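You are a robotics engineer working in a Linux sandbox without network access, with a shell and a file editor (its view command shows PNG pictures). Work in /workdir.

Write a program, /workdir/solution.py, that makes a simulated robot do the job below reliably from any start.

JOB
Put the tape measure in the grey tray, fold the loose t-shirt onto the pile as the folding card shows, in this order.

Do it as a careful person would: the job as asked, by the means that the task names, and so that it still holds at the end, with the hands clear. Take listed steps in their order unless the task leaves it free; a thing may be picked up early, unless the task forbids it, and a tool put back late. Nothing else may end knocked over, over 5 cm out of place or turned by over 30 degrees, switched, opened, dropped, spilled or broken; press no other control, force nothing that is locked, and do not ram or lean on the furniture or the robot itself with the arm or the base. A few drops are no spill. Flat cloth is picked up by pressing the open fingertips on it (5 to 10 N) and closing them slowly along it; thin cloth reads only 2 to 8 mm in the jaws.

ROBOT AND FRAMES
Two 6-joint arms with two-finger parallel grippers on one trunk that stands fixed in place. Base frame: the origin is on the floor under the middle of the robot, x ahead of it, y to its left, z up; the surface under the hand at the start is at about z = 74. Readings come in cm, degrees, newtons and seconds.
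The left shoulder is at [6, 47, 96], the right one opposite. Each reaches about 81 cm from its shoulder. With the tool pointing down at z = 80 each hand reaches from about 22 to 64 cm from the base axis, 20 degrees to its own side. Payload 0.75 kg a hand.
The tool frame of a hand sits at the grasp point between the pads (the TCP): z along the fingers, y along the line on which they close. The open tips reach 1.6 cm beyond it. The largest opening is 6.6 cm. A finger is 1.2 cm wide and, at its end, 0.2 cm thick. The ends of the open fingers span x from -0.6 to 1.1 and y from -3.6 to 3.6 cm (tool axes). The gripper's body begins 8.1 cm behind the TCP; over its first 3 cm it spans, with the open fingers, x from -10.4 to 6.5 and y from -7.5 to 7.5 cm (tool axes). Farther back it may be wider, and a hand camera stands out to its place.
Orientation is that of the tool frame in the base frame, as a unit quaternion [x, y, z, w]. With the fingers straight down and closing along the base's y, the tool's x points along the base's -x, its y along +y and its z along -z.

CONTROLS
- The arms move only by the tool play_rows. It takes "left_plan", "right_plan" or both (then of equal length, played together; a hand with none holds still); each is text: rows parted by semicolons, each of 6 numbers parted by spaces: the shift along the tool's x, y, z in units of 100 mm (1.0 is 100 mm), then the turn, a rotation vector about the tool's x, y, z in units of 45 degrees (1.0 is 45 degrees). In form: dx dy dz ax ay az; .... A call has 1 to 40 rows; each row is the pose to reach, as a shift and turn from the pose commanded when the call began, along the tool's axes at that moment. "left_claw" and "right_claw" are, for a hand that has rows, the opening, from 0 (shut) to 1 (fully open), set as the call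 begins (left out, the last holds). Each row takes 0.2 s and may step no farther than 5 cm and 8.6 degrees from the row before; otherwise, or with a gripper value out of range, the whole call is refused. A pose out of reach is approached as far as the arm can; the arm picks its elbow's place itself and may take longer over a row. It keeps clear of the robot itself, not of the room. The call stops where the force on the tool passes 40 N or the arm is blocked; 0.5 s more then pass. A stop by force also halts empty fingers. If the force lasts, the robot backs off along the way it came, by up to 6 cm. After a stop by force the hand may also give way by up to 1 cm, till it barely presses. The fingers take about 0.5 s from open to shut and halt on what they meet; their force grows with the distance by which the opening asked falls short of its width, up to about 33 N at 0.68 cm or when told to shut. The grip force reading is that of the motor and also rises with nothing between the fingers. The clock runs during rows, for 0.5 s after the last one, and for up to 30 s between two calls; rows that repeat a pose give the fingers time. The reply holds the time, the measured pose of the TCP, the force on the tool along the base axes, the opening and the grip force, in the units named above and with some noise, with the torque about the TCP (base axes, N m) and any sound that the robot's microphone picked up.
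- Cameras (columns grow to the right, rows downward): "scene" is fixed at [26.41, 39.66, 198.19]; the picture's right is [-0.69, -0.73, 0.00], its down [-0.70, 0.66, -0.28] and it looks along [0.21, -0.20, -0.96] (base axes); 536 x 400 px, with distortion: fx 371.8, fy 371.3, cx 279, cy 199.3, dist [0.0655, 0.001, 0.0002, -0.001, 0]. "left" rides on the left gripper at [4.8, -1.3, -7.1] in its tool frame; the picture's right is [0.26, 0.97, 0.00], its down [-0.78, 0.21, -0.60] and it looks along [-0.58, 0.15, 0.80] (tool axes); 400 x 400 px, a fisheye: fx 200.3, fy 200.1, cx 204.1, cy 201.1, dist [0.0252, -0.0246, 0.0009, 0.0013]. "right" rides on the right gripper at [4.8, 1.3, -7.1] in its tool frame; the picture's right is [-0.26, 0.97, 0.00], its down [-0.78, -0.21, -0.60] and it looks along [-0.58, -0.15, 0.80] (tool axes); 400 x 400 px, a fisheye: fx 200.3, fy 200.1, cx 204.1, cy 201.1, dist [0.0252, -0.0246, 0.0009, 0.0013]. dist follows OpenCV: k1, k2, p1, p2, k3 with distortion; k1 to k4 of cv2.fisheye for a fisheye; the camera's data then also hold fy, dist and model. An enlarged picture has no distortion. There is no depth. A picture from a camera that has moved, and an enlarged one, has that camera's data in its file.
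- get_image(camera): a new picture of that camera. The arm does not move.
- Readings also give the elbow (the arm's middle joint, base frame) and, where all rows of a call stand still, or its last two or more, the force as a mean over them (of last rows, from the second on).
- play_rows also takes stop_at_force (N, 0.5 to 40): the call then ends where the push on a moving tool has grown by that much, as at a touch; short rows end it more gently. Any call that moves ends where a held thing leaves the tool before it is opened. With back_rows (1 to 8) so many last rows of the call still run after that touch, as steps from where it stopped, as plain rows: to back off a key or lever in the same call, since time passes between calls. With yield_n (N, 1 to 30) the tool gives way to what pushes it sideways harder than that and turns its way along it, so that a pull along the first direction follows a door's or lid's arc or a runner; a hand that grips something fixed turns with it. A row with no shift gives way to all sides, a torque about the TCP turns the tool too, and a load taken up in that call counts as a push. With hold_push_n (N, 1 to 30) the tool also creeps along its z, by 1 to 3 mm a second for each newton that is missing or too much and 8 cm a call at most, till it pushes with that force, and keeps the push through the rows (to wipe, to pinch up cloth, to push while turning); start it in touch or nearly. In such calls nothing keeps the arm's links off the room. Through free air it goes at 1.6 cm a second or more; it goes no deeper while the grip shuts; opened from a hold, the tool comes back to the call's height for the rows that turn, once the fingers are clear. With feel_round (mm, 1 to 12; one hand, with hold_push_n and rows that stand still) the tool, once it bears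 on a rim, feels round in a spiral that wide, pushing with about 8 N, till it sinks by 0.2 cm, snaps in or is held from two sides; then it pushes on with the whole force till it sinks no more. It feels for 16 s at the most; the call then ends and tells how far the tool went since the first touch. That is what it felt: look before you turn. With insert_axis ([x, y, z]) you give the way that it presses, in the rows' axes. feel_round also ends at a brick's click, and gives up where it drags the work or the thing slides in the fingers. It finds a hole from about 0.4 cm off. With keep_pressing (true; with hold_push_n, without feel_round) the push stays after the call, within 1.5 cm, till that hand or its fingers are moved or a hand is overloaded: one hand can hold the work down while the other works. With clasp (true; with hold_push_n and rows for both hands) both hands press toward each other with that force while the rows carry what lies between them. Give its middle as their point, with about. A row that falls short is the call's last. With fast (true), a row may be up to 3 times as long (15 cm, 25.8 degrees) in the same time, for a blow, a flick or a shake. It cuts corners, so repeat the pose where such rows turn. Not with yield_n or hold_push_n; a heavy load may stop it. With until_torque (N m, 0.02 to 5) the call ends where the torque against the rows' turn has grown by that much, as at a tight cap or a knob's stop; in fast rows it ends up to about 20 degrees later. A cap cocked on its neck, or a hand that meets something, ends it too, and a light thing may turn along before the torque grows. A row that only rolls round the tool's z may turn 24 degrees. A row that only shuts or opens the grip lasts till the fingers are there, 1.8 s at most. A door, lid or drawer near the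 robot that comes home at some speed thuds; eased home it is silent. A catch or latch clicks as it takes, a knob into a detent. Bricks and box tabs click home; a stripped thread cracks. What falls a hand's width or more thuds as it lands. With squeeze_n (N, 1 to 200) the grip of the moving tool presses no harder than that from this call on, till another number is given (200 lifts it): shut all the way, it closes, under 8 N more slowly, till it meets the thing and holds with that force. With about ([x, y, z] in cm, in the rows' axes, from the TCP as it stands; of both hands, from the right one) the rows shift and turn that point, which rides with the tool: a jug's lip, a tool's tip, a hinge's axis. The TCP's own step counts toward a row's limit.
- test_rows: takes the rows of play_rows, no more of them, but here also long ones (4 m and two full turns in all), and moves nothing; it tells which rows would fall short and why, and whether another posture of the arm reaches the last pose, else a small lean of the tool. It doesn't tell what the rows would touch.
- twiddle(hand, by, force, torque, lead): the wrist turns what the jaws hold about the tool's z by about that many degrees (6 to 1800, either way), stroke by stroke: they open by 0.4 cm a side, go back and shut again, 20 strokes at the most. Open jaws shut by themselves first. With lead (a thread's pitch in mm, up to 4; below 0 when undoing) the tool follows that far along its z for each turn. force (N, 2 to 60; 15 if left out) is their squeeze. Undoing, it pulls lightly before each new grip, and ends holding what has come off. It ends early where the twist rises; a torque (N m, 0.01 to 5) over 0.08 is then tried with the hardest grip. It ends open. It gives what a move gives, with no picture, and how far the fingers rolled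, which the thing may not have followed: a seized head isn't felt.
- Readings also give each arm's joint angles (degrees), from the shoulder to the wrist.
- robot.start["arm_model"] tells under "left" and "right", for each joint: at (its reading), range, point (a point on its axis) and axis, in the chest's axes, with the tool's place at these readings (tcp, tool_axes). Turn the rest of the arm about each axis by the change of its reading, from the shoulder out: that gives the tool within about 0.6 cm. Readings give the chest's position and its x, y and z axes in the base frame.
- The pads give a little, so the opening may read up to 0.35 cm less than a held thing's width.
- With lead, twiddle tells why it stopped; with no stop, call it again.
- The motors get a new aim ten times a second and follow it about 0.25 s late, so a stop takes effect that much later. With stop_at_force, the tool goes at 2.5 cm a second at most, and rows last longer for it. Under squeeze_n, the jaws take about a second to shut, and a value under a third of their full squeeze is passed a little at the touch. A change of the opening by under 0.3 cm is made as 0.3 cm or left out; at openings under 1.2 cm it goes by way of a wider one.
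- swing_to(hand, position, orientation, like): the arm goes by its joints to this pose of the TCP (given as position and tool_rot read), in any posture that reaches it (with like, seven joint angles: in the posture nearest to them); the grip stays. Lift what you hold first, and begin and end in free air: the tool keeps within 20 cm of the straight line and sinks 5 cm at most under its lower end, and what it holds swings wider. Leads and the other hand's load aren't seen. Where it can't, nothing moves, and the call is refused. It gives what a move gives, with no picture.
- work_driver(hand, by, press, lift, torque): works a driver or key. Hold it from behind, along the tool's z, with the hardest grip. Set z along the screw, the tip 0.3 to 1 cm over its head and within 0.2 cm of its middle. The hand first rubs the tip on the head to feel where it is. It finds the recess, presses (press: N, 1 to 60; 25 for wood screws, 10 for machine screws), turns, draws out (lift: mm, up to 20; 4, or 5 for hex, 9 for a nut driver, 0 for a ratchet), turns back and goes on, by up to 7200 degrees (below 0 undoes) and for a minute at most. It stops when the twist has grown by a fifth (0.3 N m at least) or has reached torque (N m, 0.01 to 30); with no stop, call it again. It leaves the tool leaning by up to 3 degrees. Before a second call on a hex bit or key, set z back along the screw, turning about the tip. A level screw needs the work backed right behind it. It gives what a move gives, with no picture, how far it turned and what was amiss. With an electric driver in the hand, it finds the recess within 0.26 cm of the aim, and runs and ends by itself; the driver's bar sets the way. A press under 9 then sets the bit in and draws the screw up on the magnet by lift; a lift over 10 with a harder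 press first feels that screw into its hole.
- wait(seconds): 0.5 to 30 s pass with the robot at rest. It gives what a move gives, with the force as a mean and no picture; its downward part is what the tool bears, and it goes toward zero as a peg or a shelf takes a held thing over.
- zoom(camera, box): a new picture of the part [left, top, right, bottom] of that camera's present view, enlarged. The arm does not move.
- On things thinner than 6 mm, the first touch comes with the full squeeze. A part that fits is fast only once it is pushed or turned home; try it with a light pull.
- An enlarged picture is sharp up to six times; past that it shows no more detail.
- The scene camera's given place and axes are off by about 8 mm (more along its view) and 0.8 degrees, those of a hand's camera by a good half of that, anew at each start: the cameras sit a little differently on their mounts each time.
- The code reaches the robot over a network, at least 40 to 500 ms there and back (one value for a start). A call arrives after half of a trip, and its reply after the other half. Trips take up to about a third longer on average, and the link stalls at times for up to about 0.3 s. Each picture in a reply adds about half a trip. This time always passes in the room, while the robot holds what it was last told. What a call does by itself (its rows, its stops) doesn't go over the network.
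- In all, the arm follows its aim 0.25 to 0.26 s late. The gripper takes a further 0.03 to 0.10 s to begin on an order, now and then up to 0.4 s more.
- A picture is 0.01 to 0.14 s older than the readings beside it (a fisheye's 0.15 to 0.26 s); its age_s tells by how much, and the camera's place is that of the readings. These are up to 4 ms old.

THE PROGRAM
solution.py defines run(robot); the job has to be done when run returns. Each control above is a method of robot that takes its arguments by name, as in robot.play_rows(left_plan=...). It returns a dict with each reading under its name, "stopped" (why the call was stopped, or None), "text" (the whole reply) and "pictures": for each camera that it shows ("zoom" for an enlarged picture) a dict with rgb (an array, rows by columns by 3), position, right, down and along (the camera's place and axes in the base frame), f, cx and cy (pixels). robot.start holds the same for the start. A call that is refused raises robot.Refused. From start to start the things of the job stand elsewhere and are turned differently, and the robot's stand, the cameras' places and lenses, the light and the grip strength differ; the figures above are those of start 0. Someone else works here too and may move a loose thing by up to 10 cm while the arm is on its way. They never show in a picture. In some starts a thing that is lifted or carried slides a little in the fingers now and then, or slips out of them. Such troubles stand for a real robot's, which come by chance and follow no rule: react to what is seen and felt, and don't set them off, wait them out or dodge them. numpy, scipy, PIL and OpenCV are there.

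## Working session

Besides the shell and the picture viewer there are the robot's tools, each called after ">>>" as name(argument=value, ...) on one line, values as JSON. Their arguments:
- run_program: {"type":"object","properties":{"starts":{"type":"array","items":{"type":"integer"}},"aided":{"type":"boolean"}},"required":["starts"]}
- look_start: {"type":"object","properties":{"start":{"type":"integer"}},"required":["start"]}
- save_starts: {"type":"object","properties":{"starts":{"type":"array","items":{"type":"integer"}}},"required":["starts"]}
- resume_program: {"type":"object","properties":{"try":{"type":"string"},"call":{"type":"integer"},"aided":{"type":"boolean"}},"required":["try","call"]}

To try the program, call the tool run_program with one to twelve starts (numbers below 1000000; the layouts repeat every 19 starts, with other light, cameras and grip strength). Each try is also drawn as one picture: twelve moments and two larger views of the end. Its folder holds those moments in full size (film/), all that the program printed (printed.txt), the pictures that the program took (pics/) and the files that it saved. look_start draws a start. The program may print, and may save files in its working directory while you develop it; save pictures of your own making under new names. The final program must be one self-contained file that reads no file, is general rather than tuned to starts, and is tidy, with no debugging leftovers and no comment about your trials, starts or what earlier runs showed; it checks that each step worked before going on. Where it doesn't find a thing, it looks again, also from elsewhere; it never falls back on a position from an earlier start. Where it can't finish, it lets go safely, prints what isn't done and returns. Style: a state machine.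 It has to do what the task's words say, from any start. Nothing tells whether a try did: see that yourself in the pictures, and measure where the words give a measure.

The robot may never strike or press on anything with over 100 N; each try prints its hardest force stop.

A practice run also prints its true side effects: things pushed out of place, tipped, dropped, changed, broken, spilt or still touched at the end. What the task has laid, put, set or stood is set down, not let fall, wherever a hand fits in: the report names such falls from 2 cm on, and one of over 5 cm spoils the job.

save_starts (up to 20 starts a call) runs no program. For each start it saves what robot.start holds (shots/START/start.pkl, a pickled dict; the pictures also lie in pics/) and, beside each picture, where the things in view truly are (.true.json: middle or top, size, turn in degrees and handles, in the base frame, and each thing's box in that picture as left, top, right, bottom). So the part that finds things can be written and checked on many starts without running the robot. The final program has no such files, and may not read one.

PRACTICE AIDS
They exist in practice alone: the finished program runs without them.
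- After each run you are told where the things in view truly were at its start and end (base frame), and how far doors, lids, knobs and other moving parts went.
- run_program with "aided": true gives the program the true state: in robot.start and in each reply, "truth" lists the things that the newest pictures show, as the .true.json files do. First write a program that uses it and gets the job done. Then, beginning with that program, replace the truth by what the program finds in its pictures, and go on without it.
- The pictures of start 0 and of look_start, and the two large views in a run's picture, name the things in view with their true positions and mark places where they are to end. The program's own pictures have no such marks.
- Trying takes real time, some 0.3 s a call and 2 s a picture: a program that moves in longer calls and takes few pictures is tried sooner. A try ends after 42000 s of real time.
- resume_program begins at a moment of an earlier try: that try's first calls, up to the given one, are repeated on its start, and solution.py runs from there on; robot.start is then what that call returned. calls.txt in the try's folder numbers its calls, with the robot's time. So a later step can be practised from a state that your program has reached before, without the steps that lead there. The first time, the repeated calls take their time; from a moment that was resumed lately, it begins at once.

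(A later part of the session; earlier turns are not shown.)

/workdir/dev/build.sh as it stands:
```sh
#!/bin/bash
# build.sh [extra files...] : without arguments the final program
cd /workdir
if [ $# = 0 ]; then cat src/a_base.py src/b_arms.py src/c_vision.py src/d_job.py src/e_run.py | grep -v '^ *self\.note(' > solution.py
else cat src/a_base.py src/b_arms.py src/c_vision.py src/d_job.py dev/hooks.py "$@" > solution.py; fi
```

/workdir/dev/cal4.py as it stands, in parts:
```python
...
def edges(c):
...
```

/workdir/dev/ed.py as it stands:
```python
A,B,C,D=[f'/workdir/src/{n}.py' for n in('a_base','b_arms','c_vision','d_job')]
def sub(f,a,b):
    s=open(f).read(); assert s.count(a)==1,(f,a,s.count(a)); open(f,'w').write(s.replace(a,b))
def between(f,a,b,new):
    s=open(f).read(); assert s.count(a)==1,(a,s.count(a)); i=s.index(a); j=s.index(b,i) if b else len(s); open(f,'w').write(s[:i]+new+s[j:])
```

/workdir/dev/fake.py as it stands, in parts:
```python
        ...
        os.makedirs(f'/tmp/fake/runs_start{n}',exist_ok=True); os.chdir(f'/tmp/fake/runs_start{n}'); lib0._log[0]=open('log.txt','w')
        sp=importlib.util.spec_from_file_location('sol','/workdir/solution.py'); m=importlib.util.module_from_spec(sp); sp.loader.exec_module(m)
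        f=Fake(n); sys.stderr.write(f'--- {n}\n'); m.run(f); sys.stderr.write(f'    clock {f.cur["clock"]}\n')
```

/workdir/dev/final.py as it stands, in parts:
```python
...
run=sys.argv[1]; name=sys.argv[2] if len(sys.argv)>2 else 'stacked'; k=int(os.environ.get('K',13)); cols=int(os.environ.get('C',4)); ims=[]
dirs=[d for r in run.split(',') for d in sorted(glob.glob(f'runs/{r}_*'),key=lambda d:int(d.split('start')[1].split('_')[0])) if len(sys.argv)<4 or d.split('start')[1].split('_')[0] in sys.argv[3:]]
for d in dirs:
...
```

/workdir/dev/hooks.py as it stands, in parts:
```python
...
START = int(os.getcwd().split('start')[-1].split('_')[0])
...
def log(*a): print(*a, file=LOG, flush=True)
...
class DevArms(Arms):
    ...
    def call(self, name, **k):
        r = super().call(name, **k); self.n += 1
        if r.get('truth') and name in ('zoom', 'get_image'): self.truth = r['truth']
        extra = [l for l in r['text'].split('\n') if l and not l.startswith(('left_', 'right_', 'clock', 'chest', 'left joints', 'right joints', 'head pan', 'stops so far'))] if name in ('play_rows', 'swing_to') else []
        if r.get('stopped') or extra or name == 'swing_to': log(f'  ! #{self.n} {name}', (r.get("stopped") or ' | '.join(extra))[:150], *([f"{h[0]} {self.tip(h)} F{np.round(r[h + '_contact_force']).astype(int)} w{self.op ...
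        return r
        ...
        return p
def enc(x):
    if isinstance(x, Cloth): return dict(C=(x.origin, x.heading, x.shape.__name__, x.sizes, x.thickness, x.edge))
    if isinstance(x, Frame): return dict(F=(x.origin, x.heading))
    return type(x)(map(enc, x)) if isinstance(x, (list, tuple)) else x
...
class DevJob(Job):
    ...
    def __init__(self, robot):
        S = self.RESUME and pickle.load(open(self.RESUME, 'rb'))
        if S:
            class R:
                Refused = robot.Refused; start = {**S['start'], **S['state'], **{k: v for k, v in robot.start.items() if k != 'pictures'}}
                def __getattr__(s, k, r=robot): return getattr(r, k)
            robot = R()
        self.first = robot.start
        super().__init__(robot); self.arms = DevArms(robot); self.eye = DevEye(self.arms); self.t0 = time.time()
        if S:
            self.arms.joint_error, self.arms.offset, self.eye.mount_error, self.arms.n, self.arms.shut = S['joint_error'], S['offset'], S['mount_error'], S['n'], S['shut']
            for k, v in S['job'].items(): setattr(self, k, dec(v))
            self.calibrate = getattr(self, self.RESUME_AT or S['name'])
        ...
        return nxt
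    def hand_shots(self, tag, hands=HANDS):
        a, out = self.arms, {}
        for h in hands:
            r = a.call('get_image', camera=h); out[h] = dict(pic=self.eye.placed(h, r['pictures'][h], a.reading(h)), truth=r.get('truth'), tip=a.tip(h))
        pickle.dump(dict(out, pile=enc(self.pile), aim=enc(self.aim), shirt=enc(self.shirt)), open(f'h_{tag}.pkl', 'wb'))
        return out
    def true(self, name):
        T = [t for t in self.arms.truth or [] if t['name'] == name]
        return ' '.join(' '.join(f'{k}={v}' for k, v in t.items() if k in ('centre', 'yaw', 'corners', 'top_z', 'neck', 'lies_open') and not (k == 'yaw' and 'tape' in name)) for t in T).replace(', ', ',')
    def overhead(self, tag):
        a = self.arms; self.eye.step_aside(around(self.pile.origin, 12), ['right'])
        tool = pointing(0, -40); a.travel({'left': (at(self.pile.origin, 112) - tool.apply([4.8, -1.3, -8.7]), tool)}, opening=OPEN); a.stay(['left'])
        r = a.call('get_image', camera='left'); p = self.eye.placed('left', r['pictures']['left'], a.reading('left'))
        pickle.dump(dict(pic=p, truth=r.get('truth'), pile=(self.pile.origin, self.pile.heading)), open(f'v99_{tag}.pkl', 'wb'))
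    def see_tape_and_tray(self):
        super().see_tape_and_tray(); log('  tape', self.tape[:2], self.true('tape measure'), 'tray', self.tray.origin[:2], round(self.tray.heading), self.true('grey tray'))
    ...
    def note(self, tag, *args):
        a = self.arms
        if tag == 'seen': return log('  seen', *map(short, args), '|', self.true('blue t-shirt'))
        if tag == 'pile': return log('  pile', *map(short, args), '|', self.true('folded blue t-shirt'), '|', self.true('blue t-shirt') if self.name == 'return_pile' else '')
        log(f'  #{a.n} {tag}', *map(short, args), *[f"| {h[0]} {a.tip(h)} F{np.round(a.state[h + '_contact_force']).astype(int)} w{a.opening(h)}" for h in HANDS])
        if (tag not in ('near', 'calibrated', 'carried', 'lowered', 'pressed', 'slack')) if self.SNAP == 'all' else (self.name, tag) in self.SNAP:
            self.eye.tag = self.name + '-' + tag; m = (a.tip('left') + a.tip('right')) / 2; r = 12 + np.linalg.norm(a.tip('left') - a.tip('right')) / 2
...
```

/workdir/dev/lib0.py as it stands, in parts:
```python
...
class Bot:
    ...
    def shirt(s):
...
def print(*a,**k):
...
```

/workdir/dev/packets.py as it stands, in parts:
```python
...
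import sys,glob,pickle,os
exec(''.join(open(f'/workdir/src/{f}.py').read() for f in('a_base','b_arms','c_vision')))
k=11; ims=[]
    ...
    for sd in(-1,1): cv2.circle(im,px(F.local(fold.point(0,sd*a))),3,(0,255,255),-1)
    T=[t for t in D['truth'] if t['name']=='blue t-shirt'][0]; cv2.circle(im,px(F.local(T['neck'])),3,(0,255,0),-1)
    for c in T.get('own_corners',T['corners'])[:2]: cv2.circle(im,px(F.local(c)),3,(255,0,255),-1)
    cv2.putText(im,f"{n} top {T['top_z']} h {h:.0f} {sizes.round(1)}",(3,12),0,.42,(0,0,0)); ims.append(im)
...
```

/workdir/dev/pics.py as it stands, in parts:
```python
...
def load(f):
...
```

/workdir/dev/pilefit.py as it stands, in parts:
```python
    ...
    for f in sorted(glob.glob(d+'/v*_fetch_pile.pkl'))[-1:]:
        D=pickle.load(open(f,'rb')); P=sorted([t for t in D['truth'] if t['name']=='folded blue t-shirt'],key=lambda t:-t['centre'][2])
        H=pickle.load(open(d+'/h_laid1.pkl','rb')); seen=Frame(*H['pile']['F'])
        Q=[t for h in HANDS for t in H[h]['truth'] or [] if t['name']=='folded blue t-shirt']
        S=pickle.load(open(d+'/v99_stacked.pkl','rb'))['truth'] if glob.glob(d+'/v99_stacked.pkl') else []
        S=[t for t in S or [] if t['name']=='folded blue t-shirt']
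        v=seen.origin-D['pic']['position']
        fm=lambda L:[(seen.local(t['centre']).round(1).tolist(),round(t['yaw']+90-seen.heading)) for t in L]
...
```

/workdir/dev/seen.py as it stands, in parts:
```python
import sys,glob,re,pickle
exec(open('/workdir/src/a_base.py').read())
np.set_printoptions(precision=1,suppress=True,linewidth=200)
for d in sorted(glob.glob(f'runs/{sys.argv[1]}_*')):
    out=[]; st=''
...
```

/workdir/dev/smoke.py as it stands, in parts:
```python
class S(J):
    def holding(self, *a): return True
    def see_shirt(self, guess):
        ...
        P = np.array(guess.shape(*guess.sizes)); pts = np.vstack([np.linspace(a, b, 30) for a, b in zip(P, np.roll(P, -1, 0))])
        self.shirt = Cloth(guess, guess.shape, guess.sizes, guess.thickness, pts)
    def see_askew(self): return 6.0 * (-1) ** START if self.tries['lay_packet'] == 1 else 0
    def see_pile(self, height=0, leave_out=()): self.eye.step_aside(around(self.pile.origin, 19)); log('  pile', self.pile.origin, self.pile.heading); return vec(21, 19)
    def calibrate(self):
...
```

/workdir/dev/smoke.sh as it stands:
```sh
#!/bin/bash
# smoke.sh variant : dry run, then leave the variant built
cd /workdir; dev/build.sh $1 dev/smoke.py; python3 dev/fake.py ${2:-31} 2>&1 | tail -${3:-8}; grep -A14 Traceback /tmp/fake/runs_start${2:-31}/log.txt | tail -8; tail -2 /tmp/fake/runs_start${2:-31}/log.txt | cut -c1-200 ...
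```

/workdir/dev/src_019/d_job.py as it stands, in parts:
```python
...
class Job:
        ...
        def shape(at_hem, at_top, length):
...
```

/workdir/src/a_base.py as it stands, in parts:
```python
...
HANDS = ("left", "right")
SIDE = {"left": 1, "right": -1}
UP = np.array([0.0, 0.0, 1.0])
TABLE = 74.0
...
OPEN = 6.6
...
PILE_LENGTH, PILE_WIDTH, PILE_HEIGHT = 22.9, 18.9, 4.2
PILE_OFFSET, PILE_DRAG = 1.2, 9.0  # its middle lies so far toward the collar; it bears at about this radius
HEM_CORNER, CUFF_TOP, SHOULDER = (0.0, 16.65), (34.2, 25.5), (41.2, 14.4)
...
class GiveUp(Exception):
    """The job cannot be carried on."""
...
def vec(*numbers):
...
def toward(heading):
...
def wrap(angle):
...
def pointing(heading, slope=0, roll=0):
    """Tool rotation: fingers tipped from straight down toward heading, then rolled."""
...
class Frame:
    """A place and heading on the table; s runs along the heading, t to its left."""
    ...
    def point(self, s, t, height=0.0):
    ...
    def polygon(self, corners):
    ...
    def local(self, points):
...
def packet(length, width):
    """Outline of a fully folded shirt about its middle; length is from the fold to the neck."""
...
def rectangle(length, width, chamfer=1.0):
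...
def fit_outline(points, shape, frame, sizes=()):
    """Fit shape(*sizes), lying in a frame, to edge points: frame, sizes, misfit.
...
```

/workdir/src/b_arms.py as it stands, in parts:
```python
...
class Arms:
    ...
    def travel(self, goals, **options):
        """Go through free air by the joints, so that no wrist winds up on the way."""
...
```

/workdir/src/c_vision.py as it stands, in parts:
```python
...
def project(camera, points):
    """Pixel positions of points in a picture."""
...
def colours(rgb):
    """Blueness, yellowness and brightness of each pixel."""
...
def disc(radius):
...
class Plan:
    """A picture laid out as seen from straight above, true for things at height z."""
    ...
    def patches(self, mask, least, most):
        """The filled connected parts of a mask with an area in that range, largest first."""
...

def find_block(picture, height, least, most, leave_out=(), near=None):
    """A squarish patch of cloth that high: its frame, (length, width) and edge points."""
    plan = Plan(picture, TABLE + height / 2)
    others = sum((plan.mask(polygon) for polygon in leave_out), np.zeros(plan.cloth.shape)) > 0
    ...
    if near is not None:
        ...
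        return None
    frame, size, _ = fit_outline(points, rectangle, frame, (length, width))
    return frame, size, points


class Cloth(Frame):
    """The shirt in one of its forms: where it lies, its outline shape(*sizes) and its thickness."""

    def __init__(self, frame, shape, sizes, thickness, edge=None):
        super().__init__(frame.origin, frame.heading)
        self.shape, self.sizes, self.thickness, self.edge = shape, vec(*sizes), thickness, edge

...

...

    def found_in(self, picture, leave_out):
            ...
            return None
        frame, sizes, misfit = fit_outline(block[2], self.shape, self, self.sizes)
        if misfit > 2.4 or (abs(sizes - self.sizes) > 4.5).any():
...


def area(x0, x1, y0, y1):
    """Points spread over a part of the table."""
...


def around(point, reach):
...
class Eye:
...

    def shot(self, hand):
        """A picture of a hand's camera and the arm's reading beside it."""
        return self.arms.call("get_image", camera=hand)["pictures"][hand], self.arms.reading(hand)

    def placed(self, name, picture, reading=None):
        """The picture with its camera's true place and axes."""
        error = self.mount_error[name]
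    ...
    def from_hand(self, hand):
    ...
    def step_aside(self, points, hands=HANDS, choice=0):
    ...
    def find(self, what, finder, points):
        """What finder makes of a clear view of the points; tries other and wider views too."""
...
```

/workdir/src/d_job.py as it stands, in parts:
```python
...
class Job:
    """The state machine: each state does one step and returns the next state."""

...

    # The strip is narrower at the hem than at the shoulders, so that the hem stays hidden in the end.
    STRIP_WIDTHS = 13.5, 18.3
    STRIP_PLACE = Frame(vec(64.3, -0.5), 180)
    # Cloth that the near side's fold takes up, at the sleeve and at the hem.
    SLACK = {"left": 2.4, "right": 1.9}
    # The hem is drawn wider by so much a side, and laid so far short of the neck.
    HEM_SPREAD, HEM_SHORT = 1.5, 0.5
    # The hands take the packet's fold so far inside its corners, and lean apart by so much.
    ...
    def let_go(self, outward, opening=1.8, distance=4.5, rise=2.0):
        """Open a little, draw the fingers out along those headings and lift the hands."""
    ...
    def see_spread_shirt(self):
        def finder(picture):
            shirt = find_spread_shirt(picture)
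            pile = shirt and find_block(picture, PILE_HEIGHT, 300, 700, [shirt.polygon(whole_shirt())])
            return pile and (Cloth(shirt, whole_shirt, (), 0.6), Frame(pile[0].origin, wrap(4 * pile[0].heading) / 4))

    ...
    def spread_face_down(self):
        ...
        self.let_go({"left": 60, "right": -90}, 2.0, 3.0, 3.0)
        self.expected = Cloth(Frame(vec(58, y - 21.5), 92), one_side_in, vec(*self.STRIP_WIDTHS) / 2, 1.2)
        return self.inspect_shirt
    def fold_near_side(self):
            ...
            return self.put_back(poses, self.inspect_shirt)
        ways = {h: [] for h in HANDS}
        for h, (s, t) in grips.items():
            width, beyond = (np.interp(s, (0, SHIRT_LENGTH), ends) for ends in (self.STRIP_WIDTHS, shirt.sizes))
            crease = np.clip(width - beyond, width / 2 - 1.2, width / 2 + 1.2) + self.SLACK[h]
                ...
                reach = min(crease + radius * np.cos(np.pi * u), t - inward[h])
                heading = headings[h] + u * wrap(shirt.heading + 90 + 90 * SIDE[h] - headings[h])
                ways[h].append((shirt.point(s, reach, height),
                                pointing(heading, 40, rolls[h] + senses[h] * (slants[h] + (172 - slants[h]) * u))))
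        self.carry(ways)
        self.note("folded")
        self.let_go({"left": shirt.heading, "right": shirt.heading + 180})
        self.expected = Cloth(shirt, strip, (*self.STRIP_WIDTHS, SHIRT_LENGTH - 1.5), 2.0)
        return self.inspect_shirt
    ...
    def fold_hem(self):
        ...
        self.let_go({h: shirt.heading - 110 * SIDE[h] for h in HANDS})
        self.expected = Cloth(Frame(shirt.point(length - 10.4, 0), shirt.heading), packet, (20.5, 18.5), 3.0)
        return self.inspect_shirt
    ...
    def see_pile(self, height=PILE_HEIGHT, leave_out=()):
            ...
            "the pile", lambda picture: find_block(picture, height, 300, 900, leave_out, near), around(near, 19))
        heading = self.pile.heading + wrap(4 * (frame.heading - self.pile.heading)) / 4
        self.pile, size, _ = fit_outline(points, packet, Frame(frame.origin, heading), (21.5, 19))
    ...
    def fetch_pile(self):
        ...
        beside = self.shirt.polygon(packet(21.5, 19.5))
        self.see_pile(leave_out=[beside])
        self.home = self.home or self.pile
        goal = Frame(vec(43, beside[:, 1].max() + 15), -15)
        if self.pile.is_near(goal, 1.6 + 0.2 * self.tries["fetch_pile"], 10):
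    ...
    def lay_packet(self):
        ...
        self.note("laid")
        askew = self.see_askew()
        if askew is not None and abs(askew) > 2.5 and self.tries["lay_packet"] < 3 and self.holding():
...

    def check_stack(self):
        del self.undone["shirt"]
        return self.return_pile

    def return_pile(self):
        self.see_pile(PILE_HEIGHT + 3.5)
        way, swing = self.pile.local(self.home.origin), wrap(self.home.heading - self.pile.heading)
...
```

View /tmp/m.png

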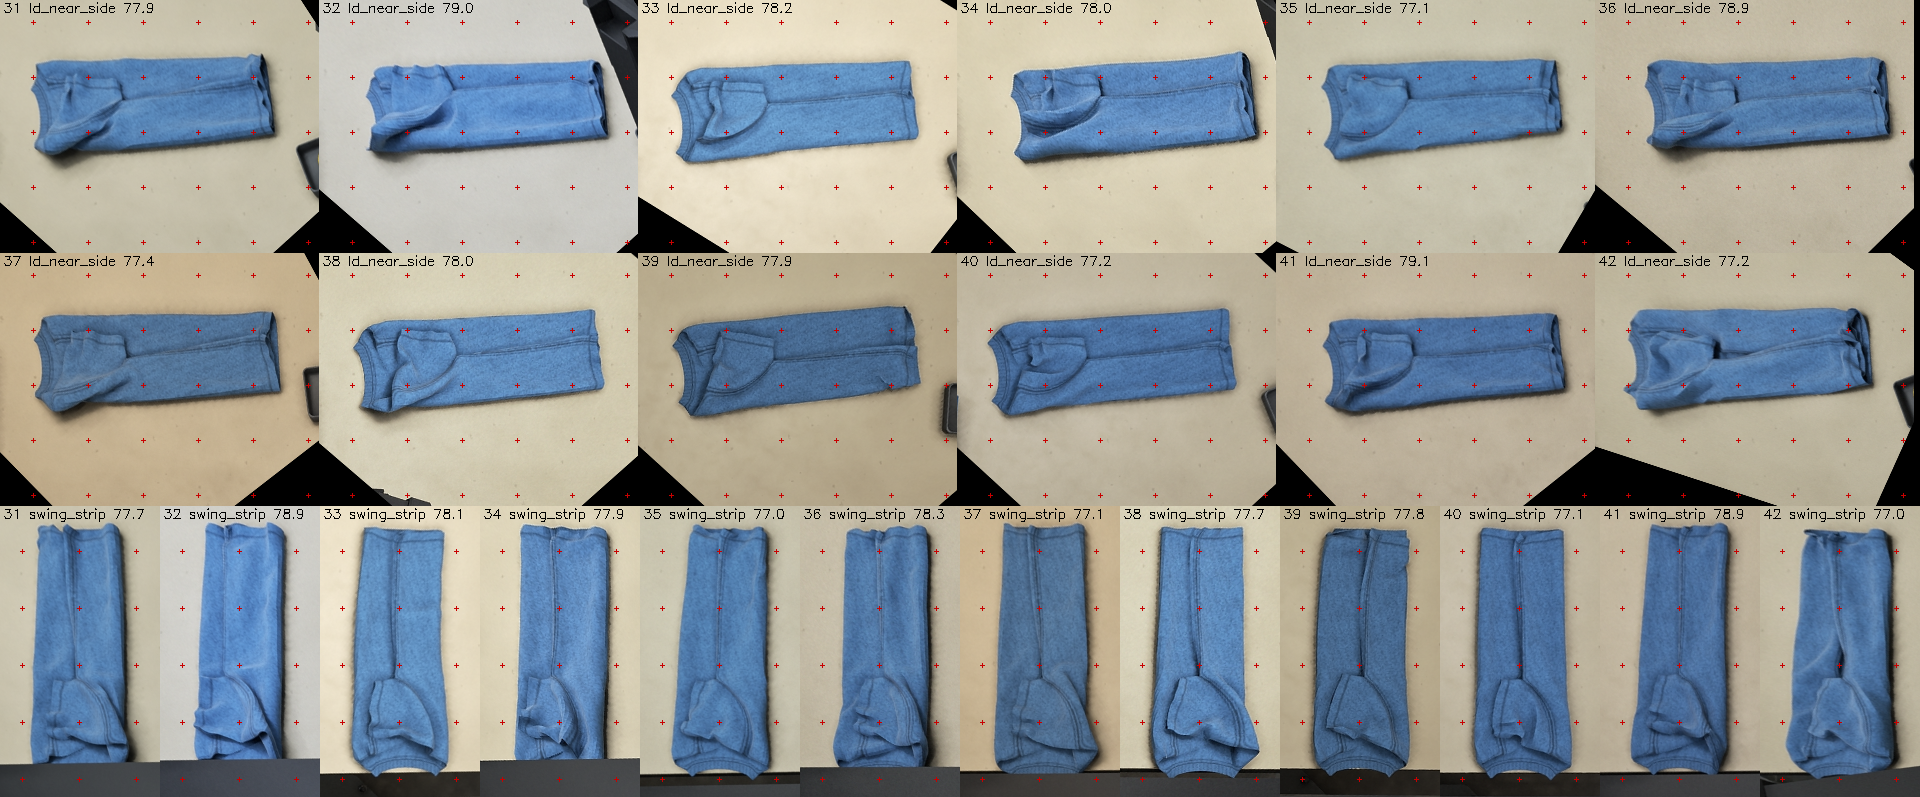

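```bash
cd /workdir; cat > dev/elev.py <<'E'
import sys,glob,pickle,os
exec(''.join(open(f'/workdir/src/{f}.py').read() for f in('a_base','b_arms','c_vision')))
k=9; ims=[]; S0=8.0
for d in sorted(glob.glob(f'runs/{sys.argv[1]}_*')):
  for f in sorted(glob.glob(d+'/h_laid*.pkl'))[:int(sys.argv[2])]:
    D=pickle.load(open(f,'rb')); F=Frame(*D['pile']['F']); parts=[]
    for h,ts in(('left',np.arange(15,0,-1/k)),('right',np.arange(0,-15,-1/k))):
        z,t=np.meshgrid(np.arange(12,-3,-1/k),ts,indexing='ij')
        P=F.point(S0,0)+t[...,None]*F.axes[1]+z[...,None]*UP
        parts.append(cv2.remap(D[h]['pic']['rgb'],project(D[h]['pic'],P).astype(np.float32),None,cv2.INTER_CUBIC)[:,:,::-1])
    im=np.hstack(parts).copy()
    cv2.rectangle(im,(int((15-9.45)*k),int((12-4.2)*k)),(int((15+9.45)*k),12*k),(0,0,255))
    T=[t for h in HANDS for t in D[h]['truth'] or []]; P=[t for t in T if t['name']=='folded blue t-shirt'][0]; S=[t for t in T if t['name']=='blue t-shirt'][0]
    cv2.putText(im,f"{d[-2:]} {f[-5]} {Frame(P['centre'],P['yaw']+90).local(S['neck']).round(1)}",(3,12),0,.45,(0,0,255)); ims.append(im)
C=6
while len(ims)%C: ims.append(np.zeros_like(ims[0]))
cv2.imwrite('/tmp/m.png',np.vstack([np.hstack(ims[i:i+C]) for i in range(0,len(ims),C)]))
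print([F.local(D[h]['pic']['position']).round(1).tolist()+[round(D[h]['pic']['position'][2]-TABLE,1)] for h in HANDS])
E
python3 dev/elev.py 020 2
```

```text
[[-12.1, 14.2, np.float64(10.9)], [-11.0, -14.4, np.float64(11.0)]]
```

View /tmp/m.png

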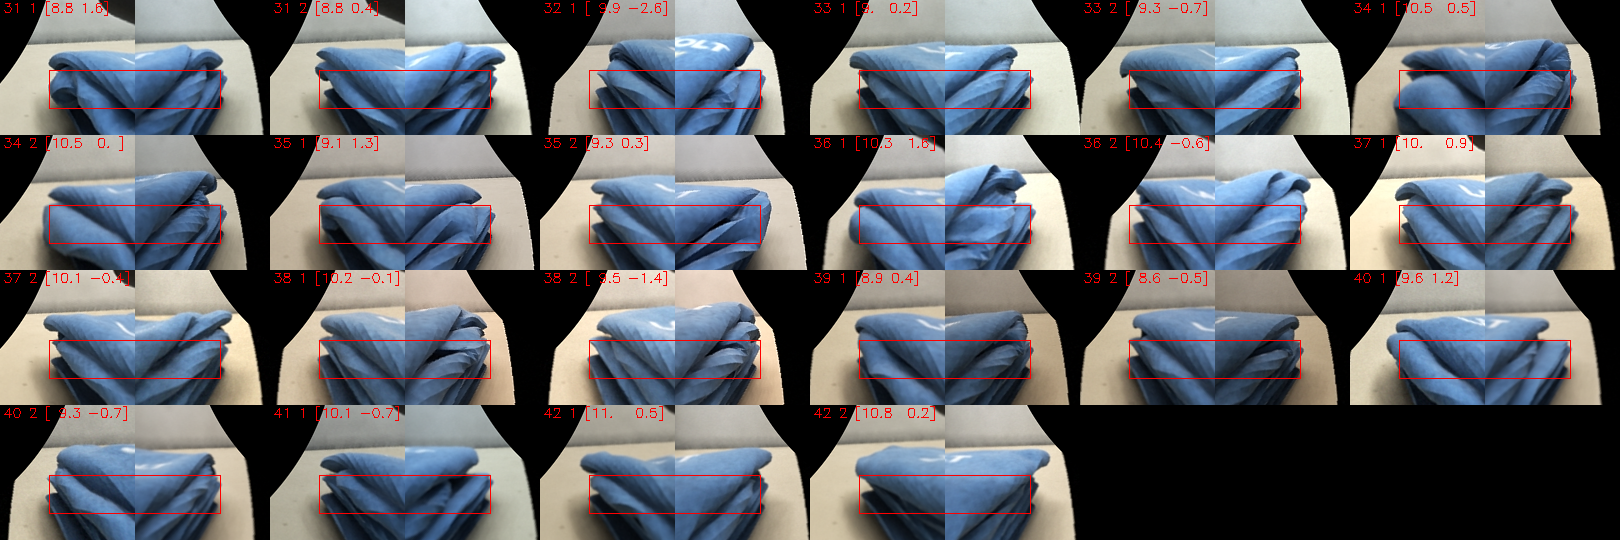

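```bash
cd /workdir; cat > dev/corners.py <<'E'
import sys,glob,pickle,re
exec(open('/workdir/src/a_base.py').read())
np.set_printoptions(precision=1,suppress=True,linewidth=200)
for r in sys.argv[1:]:
  for d in sorted(glob.glob(f'runs/{r}_*')):
    src=open(d+'/solution.py').read(); n=int(d.split('start')[1]); V=None
    m=re.search(r'\nV = (\{.*?\})\nclass',src,re.S)
    if m: V=eval(m[1],dict(P='P',Q='Q')).get(n)
    out=[]
    def corners(T,F): 
        S=[t for t in T if t['name']=='blue t-shirt'][0]; return ' '.join(str(F.local(c)) for c in S['own_corners'][:2])
    def pile(T):
        P=sorted([t for t in T if t['name']=='folded blue t-shirt'],key=lambda t:-t['centre'][2]); return P and Frame(P[0]['centre'],P[0]['yaw']+90)
    for f in sorted(glob.glob(d+'/v*_fold_hem.pkl'))[:1] if r=='019' else sorted(glob.glob(d+'/v*_swing_strip.pkl'))[-1:]:
        S=[t for t in pickle.load(open(f,'rb'))['truth'] if t['name']=='blue t-shirt'][0]; c=np.array(S['own_corners']); out.append(f'strip gap {c[1,1]-c[0,1]:.1f}')
    for f in sorted(glob.glob(d+'/v*_shift_packet.pkl'))[-1:]:
        S=[t for t in pickle.load(open(f,'rb'))['truth'] if t['name']=='blue t-shirt'][0]; c=np.array(S['own_corners']); out.append(f'packet {c[:2,1]-S["neck"][1]}')
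    for f in sorted(glob.glob(d+'/h_laid1.pkl')):
        D=pickle.load(open(f,'rb')); T=D['left']['truth']+D['right']['truth']; out.append('first '+corners(T,pile(T)))
    for f in glob.glob(d+'/v99_stacked.pkl'):
        T=pickle.load(open(f,'rb'))['truth']
        if pile(T): out.append('end '+corners(T,pile(T)))
    print(r,n,str(V).replace(' ',''),' | '.join(out))
E
python3 dev/corners.py 019 020
```

```text
019 31 ((12,18.8),1.0,0.0,'P',4.5) strip gap 3.1 | packet [ 3.5 -2.4] | end [6.1 7.9] [ 6.5 -4.4]
019 32 ((13.5,18.8),1.0,0.0,'P',4.5) strip gap 0.2 | packet [ 5.9 -6.5] | end [7.6 5.2] [ 4.  -7.1]
019 33 ((15,18.3),0.5,0.0,'P',4.5) strip gap -1.1 | packet [ 3.  -4.4] | end [7.5 6.5] [ 4.5 -5.5]
019 34 ((10.5,19.2),1.0,0.0,'P',4.5) strip gap 7.3 | packet [-1.3  6.2] | end [7.5 1.9] [ 8.5 -3.4]
019 35 ((12,18.8),0.5,1.0,'Q',3.0) strip gap 3.5 | packet [ 0.1 -4.6] | end [5.7 5.1] [ 4.9 -6.7]
019 36 ((13.5,18.8),0.5,1.0,'Q',3.0) strip gap 2.3 | packet [ 2.  -3.6] | end [8.1 5.4] [ 5.7 -6.5]
019 37 ((15,18.3),1.0,1.0,'Q',6) strip gap -3.4 | packet [ 5.5 -7.2] | end [ 3.8 12.8] [ 5.5 -7.7]
019 38 ((10.5,19.2),0.5,1.0,'Q',3.0) strip gap 6.0 | packet [-4.8 -0.9] | end [ 6.1 -3.9] [ 8.1 -4.1]
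019 39 ((12,18.8),1.5,0.5,(4.0,2.5,15,2.0),3.0) strip gap 3.6 | packet [ 0.  -4.3] | end [7.3 4.9] [ 1.7 -9.6]
019 40 ((13.5,18.8),1.5,0.5,(5.0,3.2,12,4.0),6) strip gap 1.1 | packet [ 2.3 -3.1] | end [6.2 7.8] [ 6.2 -5.4]
019 41 ((13.5,17.8),0.0,1.5,'P',3.0) strip gap 3.4 | packet [-0.4 -4.8] | end [6.6 7. ] [ 3.1 -4.7]
019 42 ((12,18.0),1.0,1.5,(5.0,2.6,20,2.5),4.5) strip gap 4.9 | packet [ 1.3 -5.5] | end [ 0.7 10.6] [ 2.8 -8.9]
020 31 ((13.5,18.3),2.4,1.5,0.5,3.0) strip gap 0.0 | packet [ 3.2 -4.1] | first [4.8 7.3] [ 5.1 -5. ] | end [7.  5.5] [ 5.7 -7. ]
020 32 ((13.5,18.3),2.4,1.5,0.5,4.0) strip gap 3.2 | packet [ 5.3 -0.1] | first [7.2 4.5] [ 6.3 -2.7]
020 33 ((14.2,18.3),2.0,1.5,0.5,3.0) strip gap 1.6 | packet [ 4.1 -2.4] | first [7.5 6. ] [ 7.2 -5.3] | end [7.6 5.9] [ 7.8 -6.5]
020 34 ((14.2,18.3),2.0,1.5,0.5,4.0) strip gap 1.0 | packet [ 6.3 -5.2] | first [ 3.8 11. ] [ 4.9 -8.2] | end [ 6.9 10.9] [ 3.8 -6.5]
020 35 ((13.5,17.8),2.8,1.5,0.5,3.0) strip gap 0.1 | packet [ 5.  -4.1] | first [7.5 8. ] [ 4.5 -6.1] | end [6.8 3.9] [ 5.1 -8.9]
020 36 ((13.5,17.8),2.8,1.5,0.5,4.0) strip gap 2.1 | packet [ 3.4 -4.4] | first [6.7 7. ] [ 6.  -7.2] | end [7.8 3.4] [ 4.4 -8.5]
020 37 ((13.5,18.3),2.0,2.0,0.5,3.0) strip gap 1.4 | packet [ 4.7 -4.6] | first [5.8 5.8] [ 6.4 -5.9] | end [7.9 6.1] [ 7.2 -7.1]
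020 38 ((13.5,18.3),2.0,2.0,0.5,4.0) strip gap 1.4 | packet [ 4.3 -6.1] | first [7.5 4.7] [ 5.8 -8. ] | end [7.5 2.8] [ 5.3 -8.1]
020 39 ((14.2,17.8),2.4,2.0,0.5,3.0) strip gap -2.4 | packet [ 3.5 -6.5] | first [8.1 6.9] [ 6.2 -9. ] | end [8.4 4.8] [ 6.  -8.4]
020 40 ((14.2,17.8),2.4,2.0,0.5,4.0) strip gap 0.2 | packet [ 2.4 -5.9] | first [6.  9.4] [ 6.8 -4.5] | end [8.1 5.5] [ 7.  -7.5]
020 41 ((14.2,18.3),2.4,1.0,1.2,3.0) strip gap 1.6 | packet [ 3.7 -4.8] | first [4.5 5.6] [ 4.  -4.2]
020 42 ((14.2,18.3),2.4,1.0,1.2,4.0) strip gap 1.1 | packet [ 3.7 -3.2] | first [5.8 7.4] [ 6.5 -7. ] | end [7.8 3. ] [ 7.4 -7.4]
```

```bash
cd /workdir; cat > /tmp/e.py <<'E'
exec(open('dev/ed.py').read())
sub(C,'''def area(x0, x1, y0, y1):''','''def find_shoulder(picture, pile, side):
    """How far aside of the pile's middle line the top shirt reaches near its collar, seen from behind."""
    aside, height = np.meshgrid(np.arange(4, 13, 0.1), PILE_HEIGHT + np.arange(0.6, 4, 0.1))
    points = pile.point(8, 0) + side * aside[..., None] * pile.axes[1] + height[..., None] * UP
    view = cv2.remap(picture["rgb"], project(picture, points).astype(np.float32), None, cv2.INTER_LINEAR)
    cloth = ndimage.binary_opening(colours(view)[0] > 0.1, disc(2))
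    return aside[cloth].max() if cloth.any() else None


def area(x0, x1, y0, y1):''')
E
python3 /tmp/e.py; cat > dev/sh.py <<'E'
import sys,glob,pickle,os
exec(''.join(open(f'/workdir/src/{f}.py').read() for f in('a_base','b_arms','c_vision')))
np.set_printoptions(precision=1,suppress=True,linewidth=200)
for d in sorted(glob.glob(f'runs/{sys.argv[1]}_*')):
  out=[]
  for f in sorted(glob.glob(d+'/h_laid*.pkl')):
    D=pickle.load(open(f,'rb')); F=Frame(*D['pile']['F']); r=[find_shoulder(D[h]['pic'],F,SIDE[h]) for h in HANDS]
    T=[t for h in HANDS for t in D[h]['truth'] or []]; S=[t for t in T if t['name']=='blue t-shirt'][0]
    out.append(f"{np.array(r)} mid {(r[0]-r[1])/2:+.1f} neck {F.local(S['neck'])[1]:+.1f}")
  for f in glob.glob(d+'/v99_stacked.pkl'):
    D=pickle.load(open(f,'rb')); plan=Plan(D['pic'],TABLE+6); P=F.local(plan.places[plan.patches(plan.cloth,200,900)[0]]); m=(P[:,0]>4)&(P[:,0]<10)
    out.append(f'overhead {P[m,1].max():.1f} {-P[m,1].min():.1f}')
  print(d[-2:],' | '.join(out))
E
python3 dev/sh.py 020
cat > /tmp/p.py <<'E'
import sys,glob,pickle,json
exec(''.join(open(f'/workdir/src/{f}.py').read() for f in('a_base','b_arms','c_vision')))
np.set_printoptions(precision=1,suppress=True,linewidth=200)
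for d in sorted(glob.glob('runs/020_*')):
    def piles(T): return sorted([t for t in T if t['name']=='folded blue t-shirt'],key=lambda t:-t['centre'][2])
    out=[]
    for pat,idx,hs in(('fetch_pile',0,(4.2,5.4,6.4)),('return_pile',-1,(7.7,9,10.5))):
        D=pickle.load(open(sorted(glob.glob(f'{d}/v*_{pat}.pkl'))[idx],'rb')); P=piles(D['truth'])
        if not P: out.append('-'); continue
        T=Frame(P[0]['centre'],P[0]['yaw']+90); o=[]
        for h in hs:
            fr,size,pts=find_block(D['pic'],h,300,900,(),T.origin); F,size,_=fit_outline(pts,packet,Frame(fr.origin,T.heading),(21.5,19)); o.append(str(T.local(F.origin)))
        out.append(f"{T.origin[:2]} {T.heading:.0f} "+''.join(o)+f' {F.heading-T.heading:.0f}')
    print(d[-2:],' || '.join(out))
E
python3 /tmp/p.py
```

```text
31 [9.4 9.5] mid -0.0 neck -0.0 | [ 9.5 10.9] mid -0.7 neck -1.3 | overhead 9.6 11.2
32 [7.2 8.6] mid -0.7 neck -3.7
33 [10.3  7.8] mid +1.2 neck +0.1 | [10.2  9.1] mid +0.5 neck -0.9 | overhead 10.0 9.1
34 [8.9 9.3] mid -0.2 neck -1.0 | [9.2 8.9] mid +0.1 neck -1.5 | overhead 9.2 8.5
35 [9.4 8.2] mid +0.6 neck +0.2 | [ 9.  10.1] mid -0.5 neck -0.8 | overhead 8.8 9.6
36 [9.7 8.7] mid +0.5 neck +1.2 | [ 8.6 10.3] mid -0.8 neck -0.9 | overhead 8.2 8.2
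37 [9.5 9.2] mid +0.1 neck -0.1 | [ 9.8 10.4] mid -0.3 neck -1.4 | overhead 9.4 10.4
38 [8.5 8.3] mid +0.1 neck +0.4 | [7.9 8.7] mid -0.4 neck -0.9 | overhead 8.8 9.0
39 [9.6 8.7] mid +0.4 neck +0.5 | [8.9 8.6] mid +0.1 neck -0.4 | overhead 8.8 9.2
40 [9.7 6.7] mid +1.5 neck +1.2 | [8.5 8.4] mid +0.0 neck -0.6 | overhead 8.9 9.1
41 [9.1 7.9] mid +0.6 neck -1.3
42 [10.3 10.4] mid -0.0 neck -0.2 | [ 9.7 11.3] mid -0.8 neck -0.5 | overhead 9.2 11.1
31 [44.4 48.9] -15 [-2.3  1.7][-2.6  0.8][-2.9  0.2] -1 || [44.3 49.5] -10 [-2.7  0.6][-3.2 -0.2][-3.6 -1.3] -5
32 [43.6 48.2] 4 [-1.9  0.8][-2.5  0.1][-3.  -0.5] 1 || [45.1 48. ] 5 [-3.4 -0.4][-4.1 -1.2][-4.9 -2.1] -3
33 [39.1 48. ] -8 [-2.2  0.5][-2.3  0.4][-2.4  0.3] 0 || [40.3 46.7] -7 [-2.7  0.4][-2.8  0.4][-2.9  0.3] -1
34 [50.3 47. ] 9 [-2.5  2. ][-3.2  1.4][-3.8  0.9] 1 || [50.2 46.6] 9 [-3.2  1.3][-4.1  0.7][-4.9 -0.1] 4
35 [46.3 49.5] 18 [-2.   1.9][-2.4  1.4][-2.7  1.1] -1 || [46.2 49.9] 20 [-2.7  1.5][-3.2  1.1][-3.7  0.6] 2
36 [38.7 48.6] 5 [-1.3  0.4][-1.7 -0.2][-2.1 -0.7] -2 || [38.4 48.6] 5 [-1.8 -0.4][-2.3 -1. ][-2.9 -1.8] -0
37 [47.3 47.6] 1 [-1.   1.5][-1.3  0.9][-1.7  0.5] -0 || [48.1 46.8] 2 [-1.4  0.9][-1.8  0.4][-2.3 -0.2] 1
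38 [41.7 47. ] 1 [-0.3 -0.3][-0.6 -0.1][-0.8 -0. ] -1 || [41.7 46.2] 4 [-0.5 -0.9][-0.6 -0.6][-1.1 -0.5] -0
39 [39.8 47.8] 9 [-0.5  0.3][-0.6  0.3][-0.7  0.3] -1 || [39.7 47.9] 8 [-0.9  0.4][-1.   0.4][-1.1  0.4] -2
40 [39.8 45.4] -3 [-1.5  0.4][-1.6  0.3][-1.7  0.3] -1 || [39.7 44.5] -1 [-1.9  0.2][-2.   0.2][-2.1  0.3] -2
41 [43.4 49.6] -5 [-1.5  0.8][-1.9  0.4][-2.1 -0.1] -1 || [44.9 48.8] -6 [-1.7 -0. ][-2.  -0.5][-2.4 -1.1] -1
42 [39.9 49.2] 14 [-1.4  1.5][-2.   0.5][-2.3 -0.3] -3 || [40.8 50. ] 14 [-1.7  0.2][-1.9 -0. ][-3.  -1.7] -4
```

```bash
cd /workdir; cat > /tmp/e.py <<'E'
exec(open('dev/ed.py').read())
sub(C,'''def find_block(picture, height, least, most, leave_out=(), near=None):
    """A squarish patch of cloth that high: its frame, (length, width) and edge points."""
    plan = Plan(picture, TABLE + height / 2)''','''def find_block(picture, level, least, most, leave_out=(), near=None):
    """A patch of cloth whose outline lies that high over the table: its frame and edge points."""
    plan = Plan(picture, TABLE + level)''')
sub(C,'''    frame, size, _ = fit_outline(points, rectangle, frame, (length, width))
    return frame, size, points''','''    return fit_outline(points, rectangle, frame, (length, width))[0], points''')
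s=open(C).read().replace('block[2]','block[1]').replace('self.thickness','self.level').replace('sizes, thickness, edge','sizes, level, edge').replace('), thickness, edge','), level, edge').replace('its outline shape(*sizes) and its thickness.','its outline shape(*sizes) and how high that runs.'); open(C,'w').write(s)
sub(A,'PILE_OFFSET, PILE_DRAG','PILE_LEVEL, STACK_LEVEL = 2.7, 3.8  # the height of its outline, without and with the shirt\nPILE_OFFSET, PILE_DRAG')
sub(D,'find_block(picture, PILE_HEIGHT, 300, 700','find_block(picture, PILE_LEVEL, 300, 700')
sub(D,'whole_shirt, (), 0.6)','whole_shirt, (), 0.3)')
sub(D,'vec(*self.STRIP_WIDTHS) / 2, 1.2)','vec(*self.STRIP_WIDTHS) / 2, 0.6)')
sub(D,'SHIRT_LENGTH - 1.5), 2.0)','SHIRT_LENGTH - 1.5), 1.1)')
sub(D,'(20.5, 18.5), 3.0)','(20.5, 18.0), 1.6)')
between(D,'    def see_pile(','        heading = self.pile.heading +','''    def see_pile(self, level, leave_out=()):
        """Look for the pile near where it was left."""
        near = self.pile.origin
        frame, points = self.eye.find(
            "the pile", lambda picture: find_block(picture, level, 300, 900, leave_out, near), around(near, 19))
''')
sub(D,'self.see_pile(leave_out=[beside])','self.see_pile(PILE_LEVEL, [beside])')
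sub(D,'self.see_pile(PILE_HEIGHT + 3.5)','self.see_pile(STACK_LEVEL)')
sub(D,'Frame(vec(43, beside[:, 1].max() + 15), -15)','Frame(vec(41.5, beside[:, 1].max() + 14), -15)')
sub(D,'STRIP_WIDTHS = 13.5, 18.3','STRIP_WIDTHS = 13.3, 18.3')
sub(D,'HEM_SPREAD, HEM_SHORT = 1.5, 0.5','HEM_SPREAD, HEM_SHORT = 1.3, 0.5')
sub(D,'''    SLACK = {"left": 2.4, "right": 1.9}
''','''    SLACK = {"left": 2.4, "right": 1.9}
    SLEEVE_TURN, SLEEVE_SHIFT = -44, 0.0
''')
sub(D,'''                heading = headings[h] + u * wrap(shirt.heading + 90 + 90 * SIDE[h] - headings[h])
                ways[h].append((shirt.point(s, reach, height),
                                pointing(heading, 40,''','''                heading = headings[h] + u * turns[h]
                ways[h].append((shirt.point(s + u * shifts[h], reach, height),
                                pointing(heading, 40,''')
sub(D,'''        ways = {h: [] for h in HANDS}
        for h, (s, t) in grips.items():
            width,''','''        ways, turns, shifts = {h: [] for h in HANDS}, {"left": self.SLEEVE_TURN, "right": 0}, {"left": self.SLEEVE_SHIFT, "right": 0}
        for h, (s, t) in grips.items():
            width,''')
sub(D,'self.let_go({"left": shirt.heading, "right": shirt.heading + 180})','self.let_go({h: headings[h] + turns[h] + 180 for h in HANDS})')
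between(D,'        askew = self.see_askew()','    def return_pile','''        shoulders = [find_shoulder(self.eye.placed(h, *self.eye.shot(h)), self.pile, SIDE[h]) for h in HANDS]
        self.note("shoulders", shoulders)
        lies_on_pile = None not in shoulders
        if lies_on_pile and self.holding() and self.tries["lay_packet"] < 3:
            aside = (shoulders[0] - shoulders[1]) / 2
            if abs(aside) > 0.7:
                drift = -0.5 if self.tries["lay_packet"] == 1 else 0.0
                askew = np.clip(np.degrees((aside + drift) / (length - 2)), -6, 6)
                self.approach, self.aim = stations[-2::-1], Frame(self.aim.origin, self.aim.heading - askew)
                return self.lay_packet
        self.let_go(dict.fromkeys(HANDS, self.aim.heading), 3.0, 3.0, 1.8)
        return self.check_stack if lies_on_pile else self.inspect_shirt

    def check_stack(self):
        """Look straight down on the pile: nothing of the shirt may reach far over its edges."""
        self.eye.step_aside(around(self.pile.origin, 12), ["right"])
        for heading in (self.pile.heading, self.pile.heading - 30):
            self.arms.travel({"left": (self.pile.point(0, 0, 35) - toward(heading), pointing(heading, -40))}, opening=OPEN)
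            block = find_block(self.eye.from_hand("left"), PILE_HEIGHT + 1.2, 300, 900, near=self.pile.origin)
            if block is not None:
                beyond = abs(self.pile.local(block[1]) - (PILE_OFFSET, 0)) - vec(PILE_LENGTH, PILE_WIDTH) / 2
                self.note("beyond", beyond.max(0))
                if beyond.max() < 2.5:
                    del self.undone["shirt"]
                    break
        return self.return_pile

''')
H='dev/hooks.py'
sub(H,'x.thickness','x.level')
between(H,'    def hand_shots','    def true(self','')
between(H,'    def overhead','    def see_tape_and_tray','')
sub(H,"if r.get('truth') and name in ('zoom', 'get_image'): self.truth = r['truth']","if name in ('zoom', 'get_image'): self.truth = r.get('truth')")
sub(H,'def enc(x):','''    def shot(self, hand):
        p, reading = super().shot(hand)
        if self.tag in ('lay_packet', 'check_stack'):
            self.k += 1; pickle.dump(dict(pic=self.placed(hand, p, reading), truth=self.arms.truth, pile=(self.job.pile.origin, self.job.pile.heading)), open(f'h{self.k:02d}_{self.tag}_{hand}.pkl' if self.tag == 'lay_packet' else 'v99_stacked.pkl', 'wb'))
        return p, reading
def enc(x):''')
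sub(H,"self.t0 = time.time()\n","self.t0 = time.time(); self.eye.job = self\n")
sub(H,"        if tag == 'pile':","        if tag in ('shoulders', 'beyond'): return log(' ', tag, np.array(args[0], float))\n        if tag == 'pile':")
S='dev/smoke.py'
sub(S,'guess.thickness','guess.level')
between(S,'    def see_askew','    def see_pile','''    def check_stack(self):
        global find_block; find_block = lambda *a, **k: (0, self.pile.polygon(packet(21, 19))); return Job.check_stack(self)
    def lay_packet(self):
        global find_shoulder; find_shoulder = lambda p, f, side: 9 + side * 2.5 * (-1) ** START * (self.tries['lay_packet'] == 1); return Job.lay_packet(self)
''')
sub(S,'height=0, leave_out','level, leave_out')
E
python3 /tmp/e.py
cat > dev/v_21.py <<'E'
#     SLEEVE_TURN, left slack, SLEEVE_SHIFT
V = {31: (-44, 2.9, 1.3), 32: (-44, 2.9, 0), 33: (-44, 3.4, 0), 34: (-44, 2.4, 1.3), 35: (-44, 2.4, 0), 36: (-44, 3.4, 1.3),
     37: (-60, 2.4, 0), 38: (-60, 2.9, 0), 39: (-60, 2.4, 1.3), 40: (-60, 2.9, 1.3), 41: (-44, 2.9, -1.3), 42: (-44, 2.4, 2.5)}
class J(DevJob):
    SLEEVE_TURN, _s, SLEEVE_SHIFT = V.get(START, V[31])
    SLACK = {'left': _s, 'right': 1.9}
    def enter(self, state):
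        if self.tries[state.__name__] >= (4 if state.__name__ in ('take_tape',) else 99 if state.__name__ == 'inspect_shirt' else 3): raise GiveUp('dev limit')
        return super().enter(state)
    def return_pile(self): return None
def make(robot): return J(robot)
E
dev/smoke.sh dev/v_21.py 37 22 | grep -v "fold_hem left {'roll2'}"; dev/smoke.sh dev/v_21.py 32 18 | grep -v "fold_hem left {'roll2'}"
```

```text
--- 37
call 14 calibrate right {'roll2'}  end [44.  -4.  88.8] q [  39.   31.   91.   54.   35. -169.]
call 15 calibrate right {'roll2'}  end [44.  -4.  88.8] q [  39.   31.   91.   54.   35. -169.]
call 43 spread_face_down right {'roll2'}  end [ 62.3 -14.9  86.4] q [  21.   54.   48.   36.   59. -164.]
call 50 fold_near_side left {'singular'}  end [33.3 23.  80.2] q [ -29.   16.  142. -116.   26.   60.]
call 53 fold_near_side right {'roll2'}  end [ 56.2 -17.8  86.3] q [ 18.  45.  66.  43.  64. 170.]
call 95 lay_packet left {'roll2'}  end [33.8 26.  81.6] q [-23.  11. 143. -98.  25. 171.]
call 96 lay_packet left {'roll2'}  end [33.9 26.  81.6] q [-23.  11. 143. -98.  25. 171.]
call 99 lay_packet left {'roll2'}  end [33.2 26.1 81.6] q [ -26.    9.  146. -111.   22.  171.]
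call 100 lay_packet left {'roll2'}  end [33.2 26.1 81.6] q [ -26.    9.  146. -111.   22.  171.]
call 103 lay_packet left {'roll2'}  end [33.2 26.1 81.6] q [ -26.    9.  146. -111.   22.  171.]
call 104 lay_packet left {'roll2'}  end [30.1 26.6 90.5] q [-28. -14. 147. -54.  24. 108.]
    clock 177.4
Not done: the pile is not back in its place
== return_pile #108 t=177.4 real=2
end {'pile': 'the pile is not back in its place'} 177.4 2
--- 32
call 14 calibrate right {'roll2'}  end [44.  -4.  88.8] q [  39.   31.   91.   54.   35. -169.]
call 15 calibrate right {'roll2'}  end [44.  -4.  88.8] q [  39.   31.   91.   54.   35. -169.]
call 43 spread_face_down right {'roll2'}  end [ 62.4 -17.   86.4] q [  19.   55.   46.   35.   65. -164.]
call 50 fold_near_side left {'singular'}  end [33.3 20.9 80.2] q [ -33.   17.  140. -119.   24.   59.]
call 53 fold_near_side right {'roll2'}  end [ 56.2 -19.9  86.3] q [ 16.  44.  69.  43.  64. 168.]
call 95 lay_packet left {'roll2'}  end [33.8 24.8 81.6] q [ -26.   12.  142. -100.   24.  171.]
call 96 lay_packet left {'roll2'}  end [33.8 24.8 81.6] q [ -26.   12.  142. -100.   24.  171.]
call 99 lay_packet left {'roll2'}  end [34.5 24.7 81.6] q [-23.  13. 139. -89.  28. 171.]
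call 100 lay_packet left {'roll2'}  end [34.5 24.7 81.6] q [-23.  13. 139. -89.  28. 171.]
call 103 lay_packet left {'roll2'}  end [34.5 24.7 81.6] q [-23.  13. 139. -89.  28. 171.]
call 104 lay_packet left {'roll2'}  end [31.5 25.7 90.6] q [-24.  -8. 141. -56.  34. 133.]
    clock 175.0
Not done: the pile is not back in its place
== return_pile #108 t=175.0 real=2
end {'pile': 'the pile is not back in its place'} 175.0 2
```

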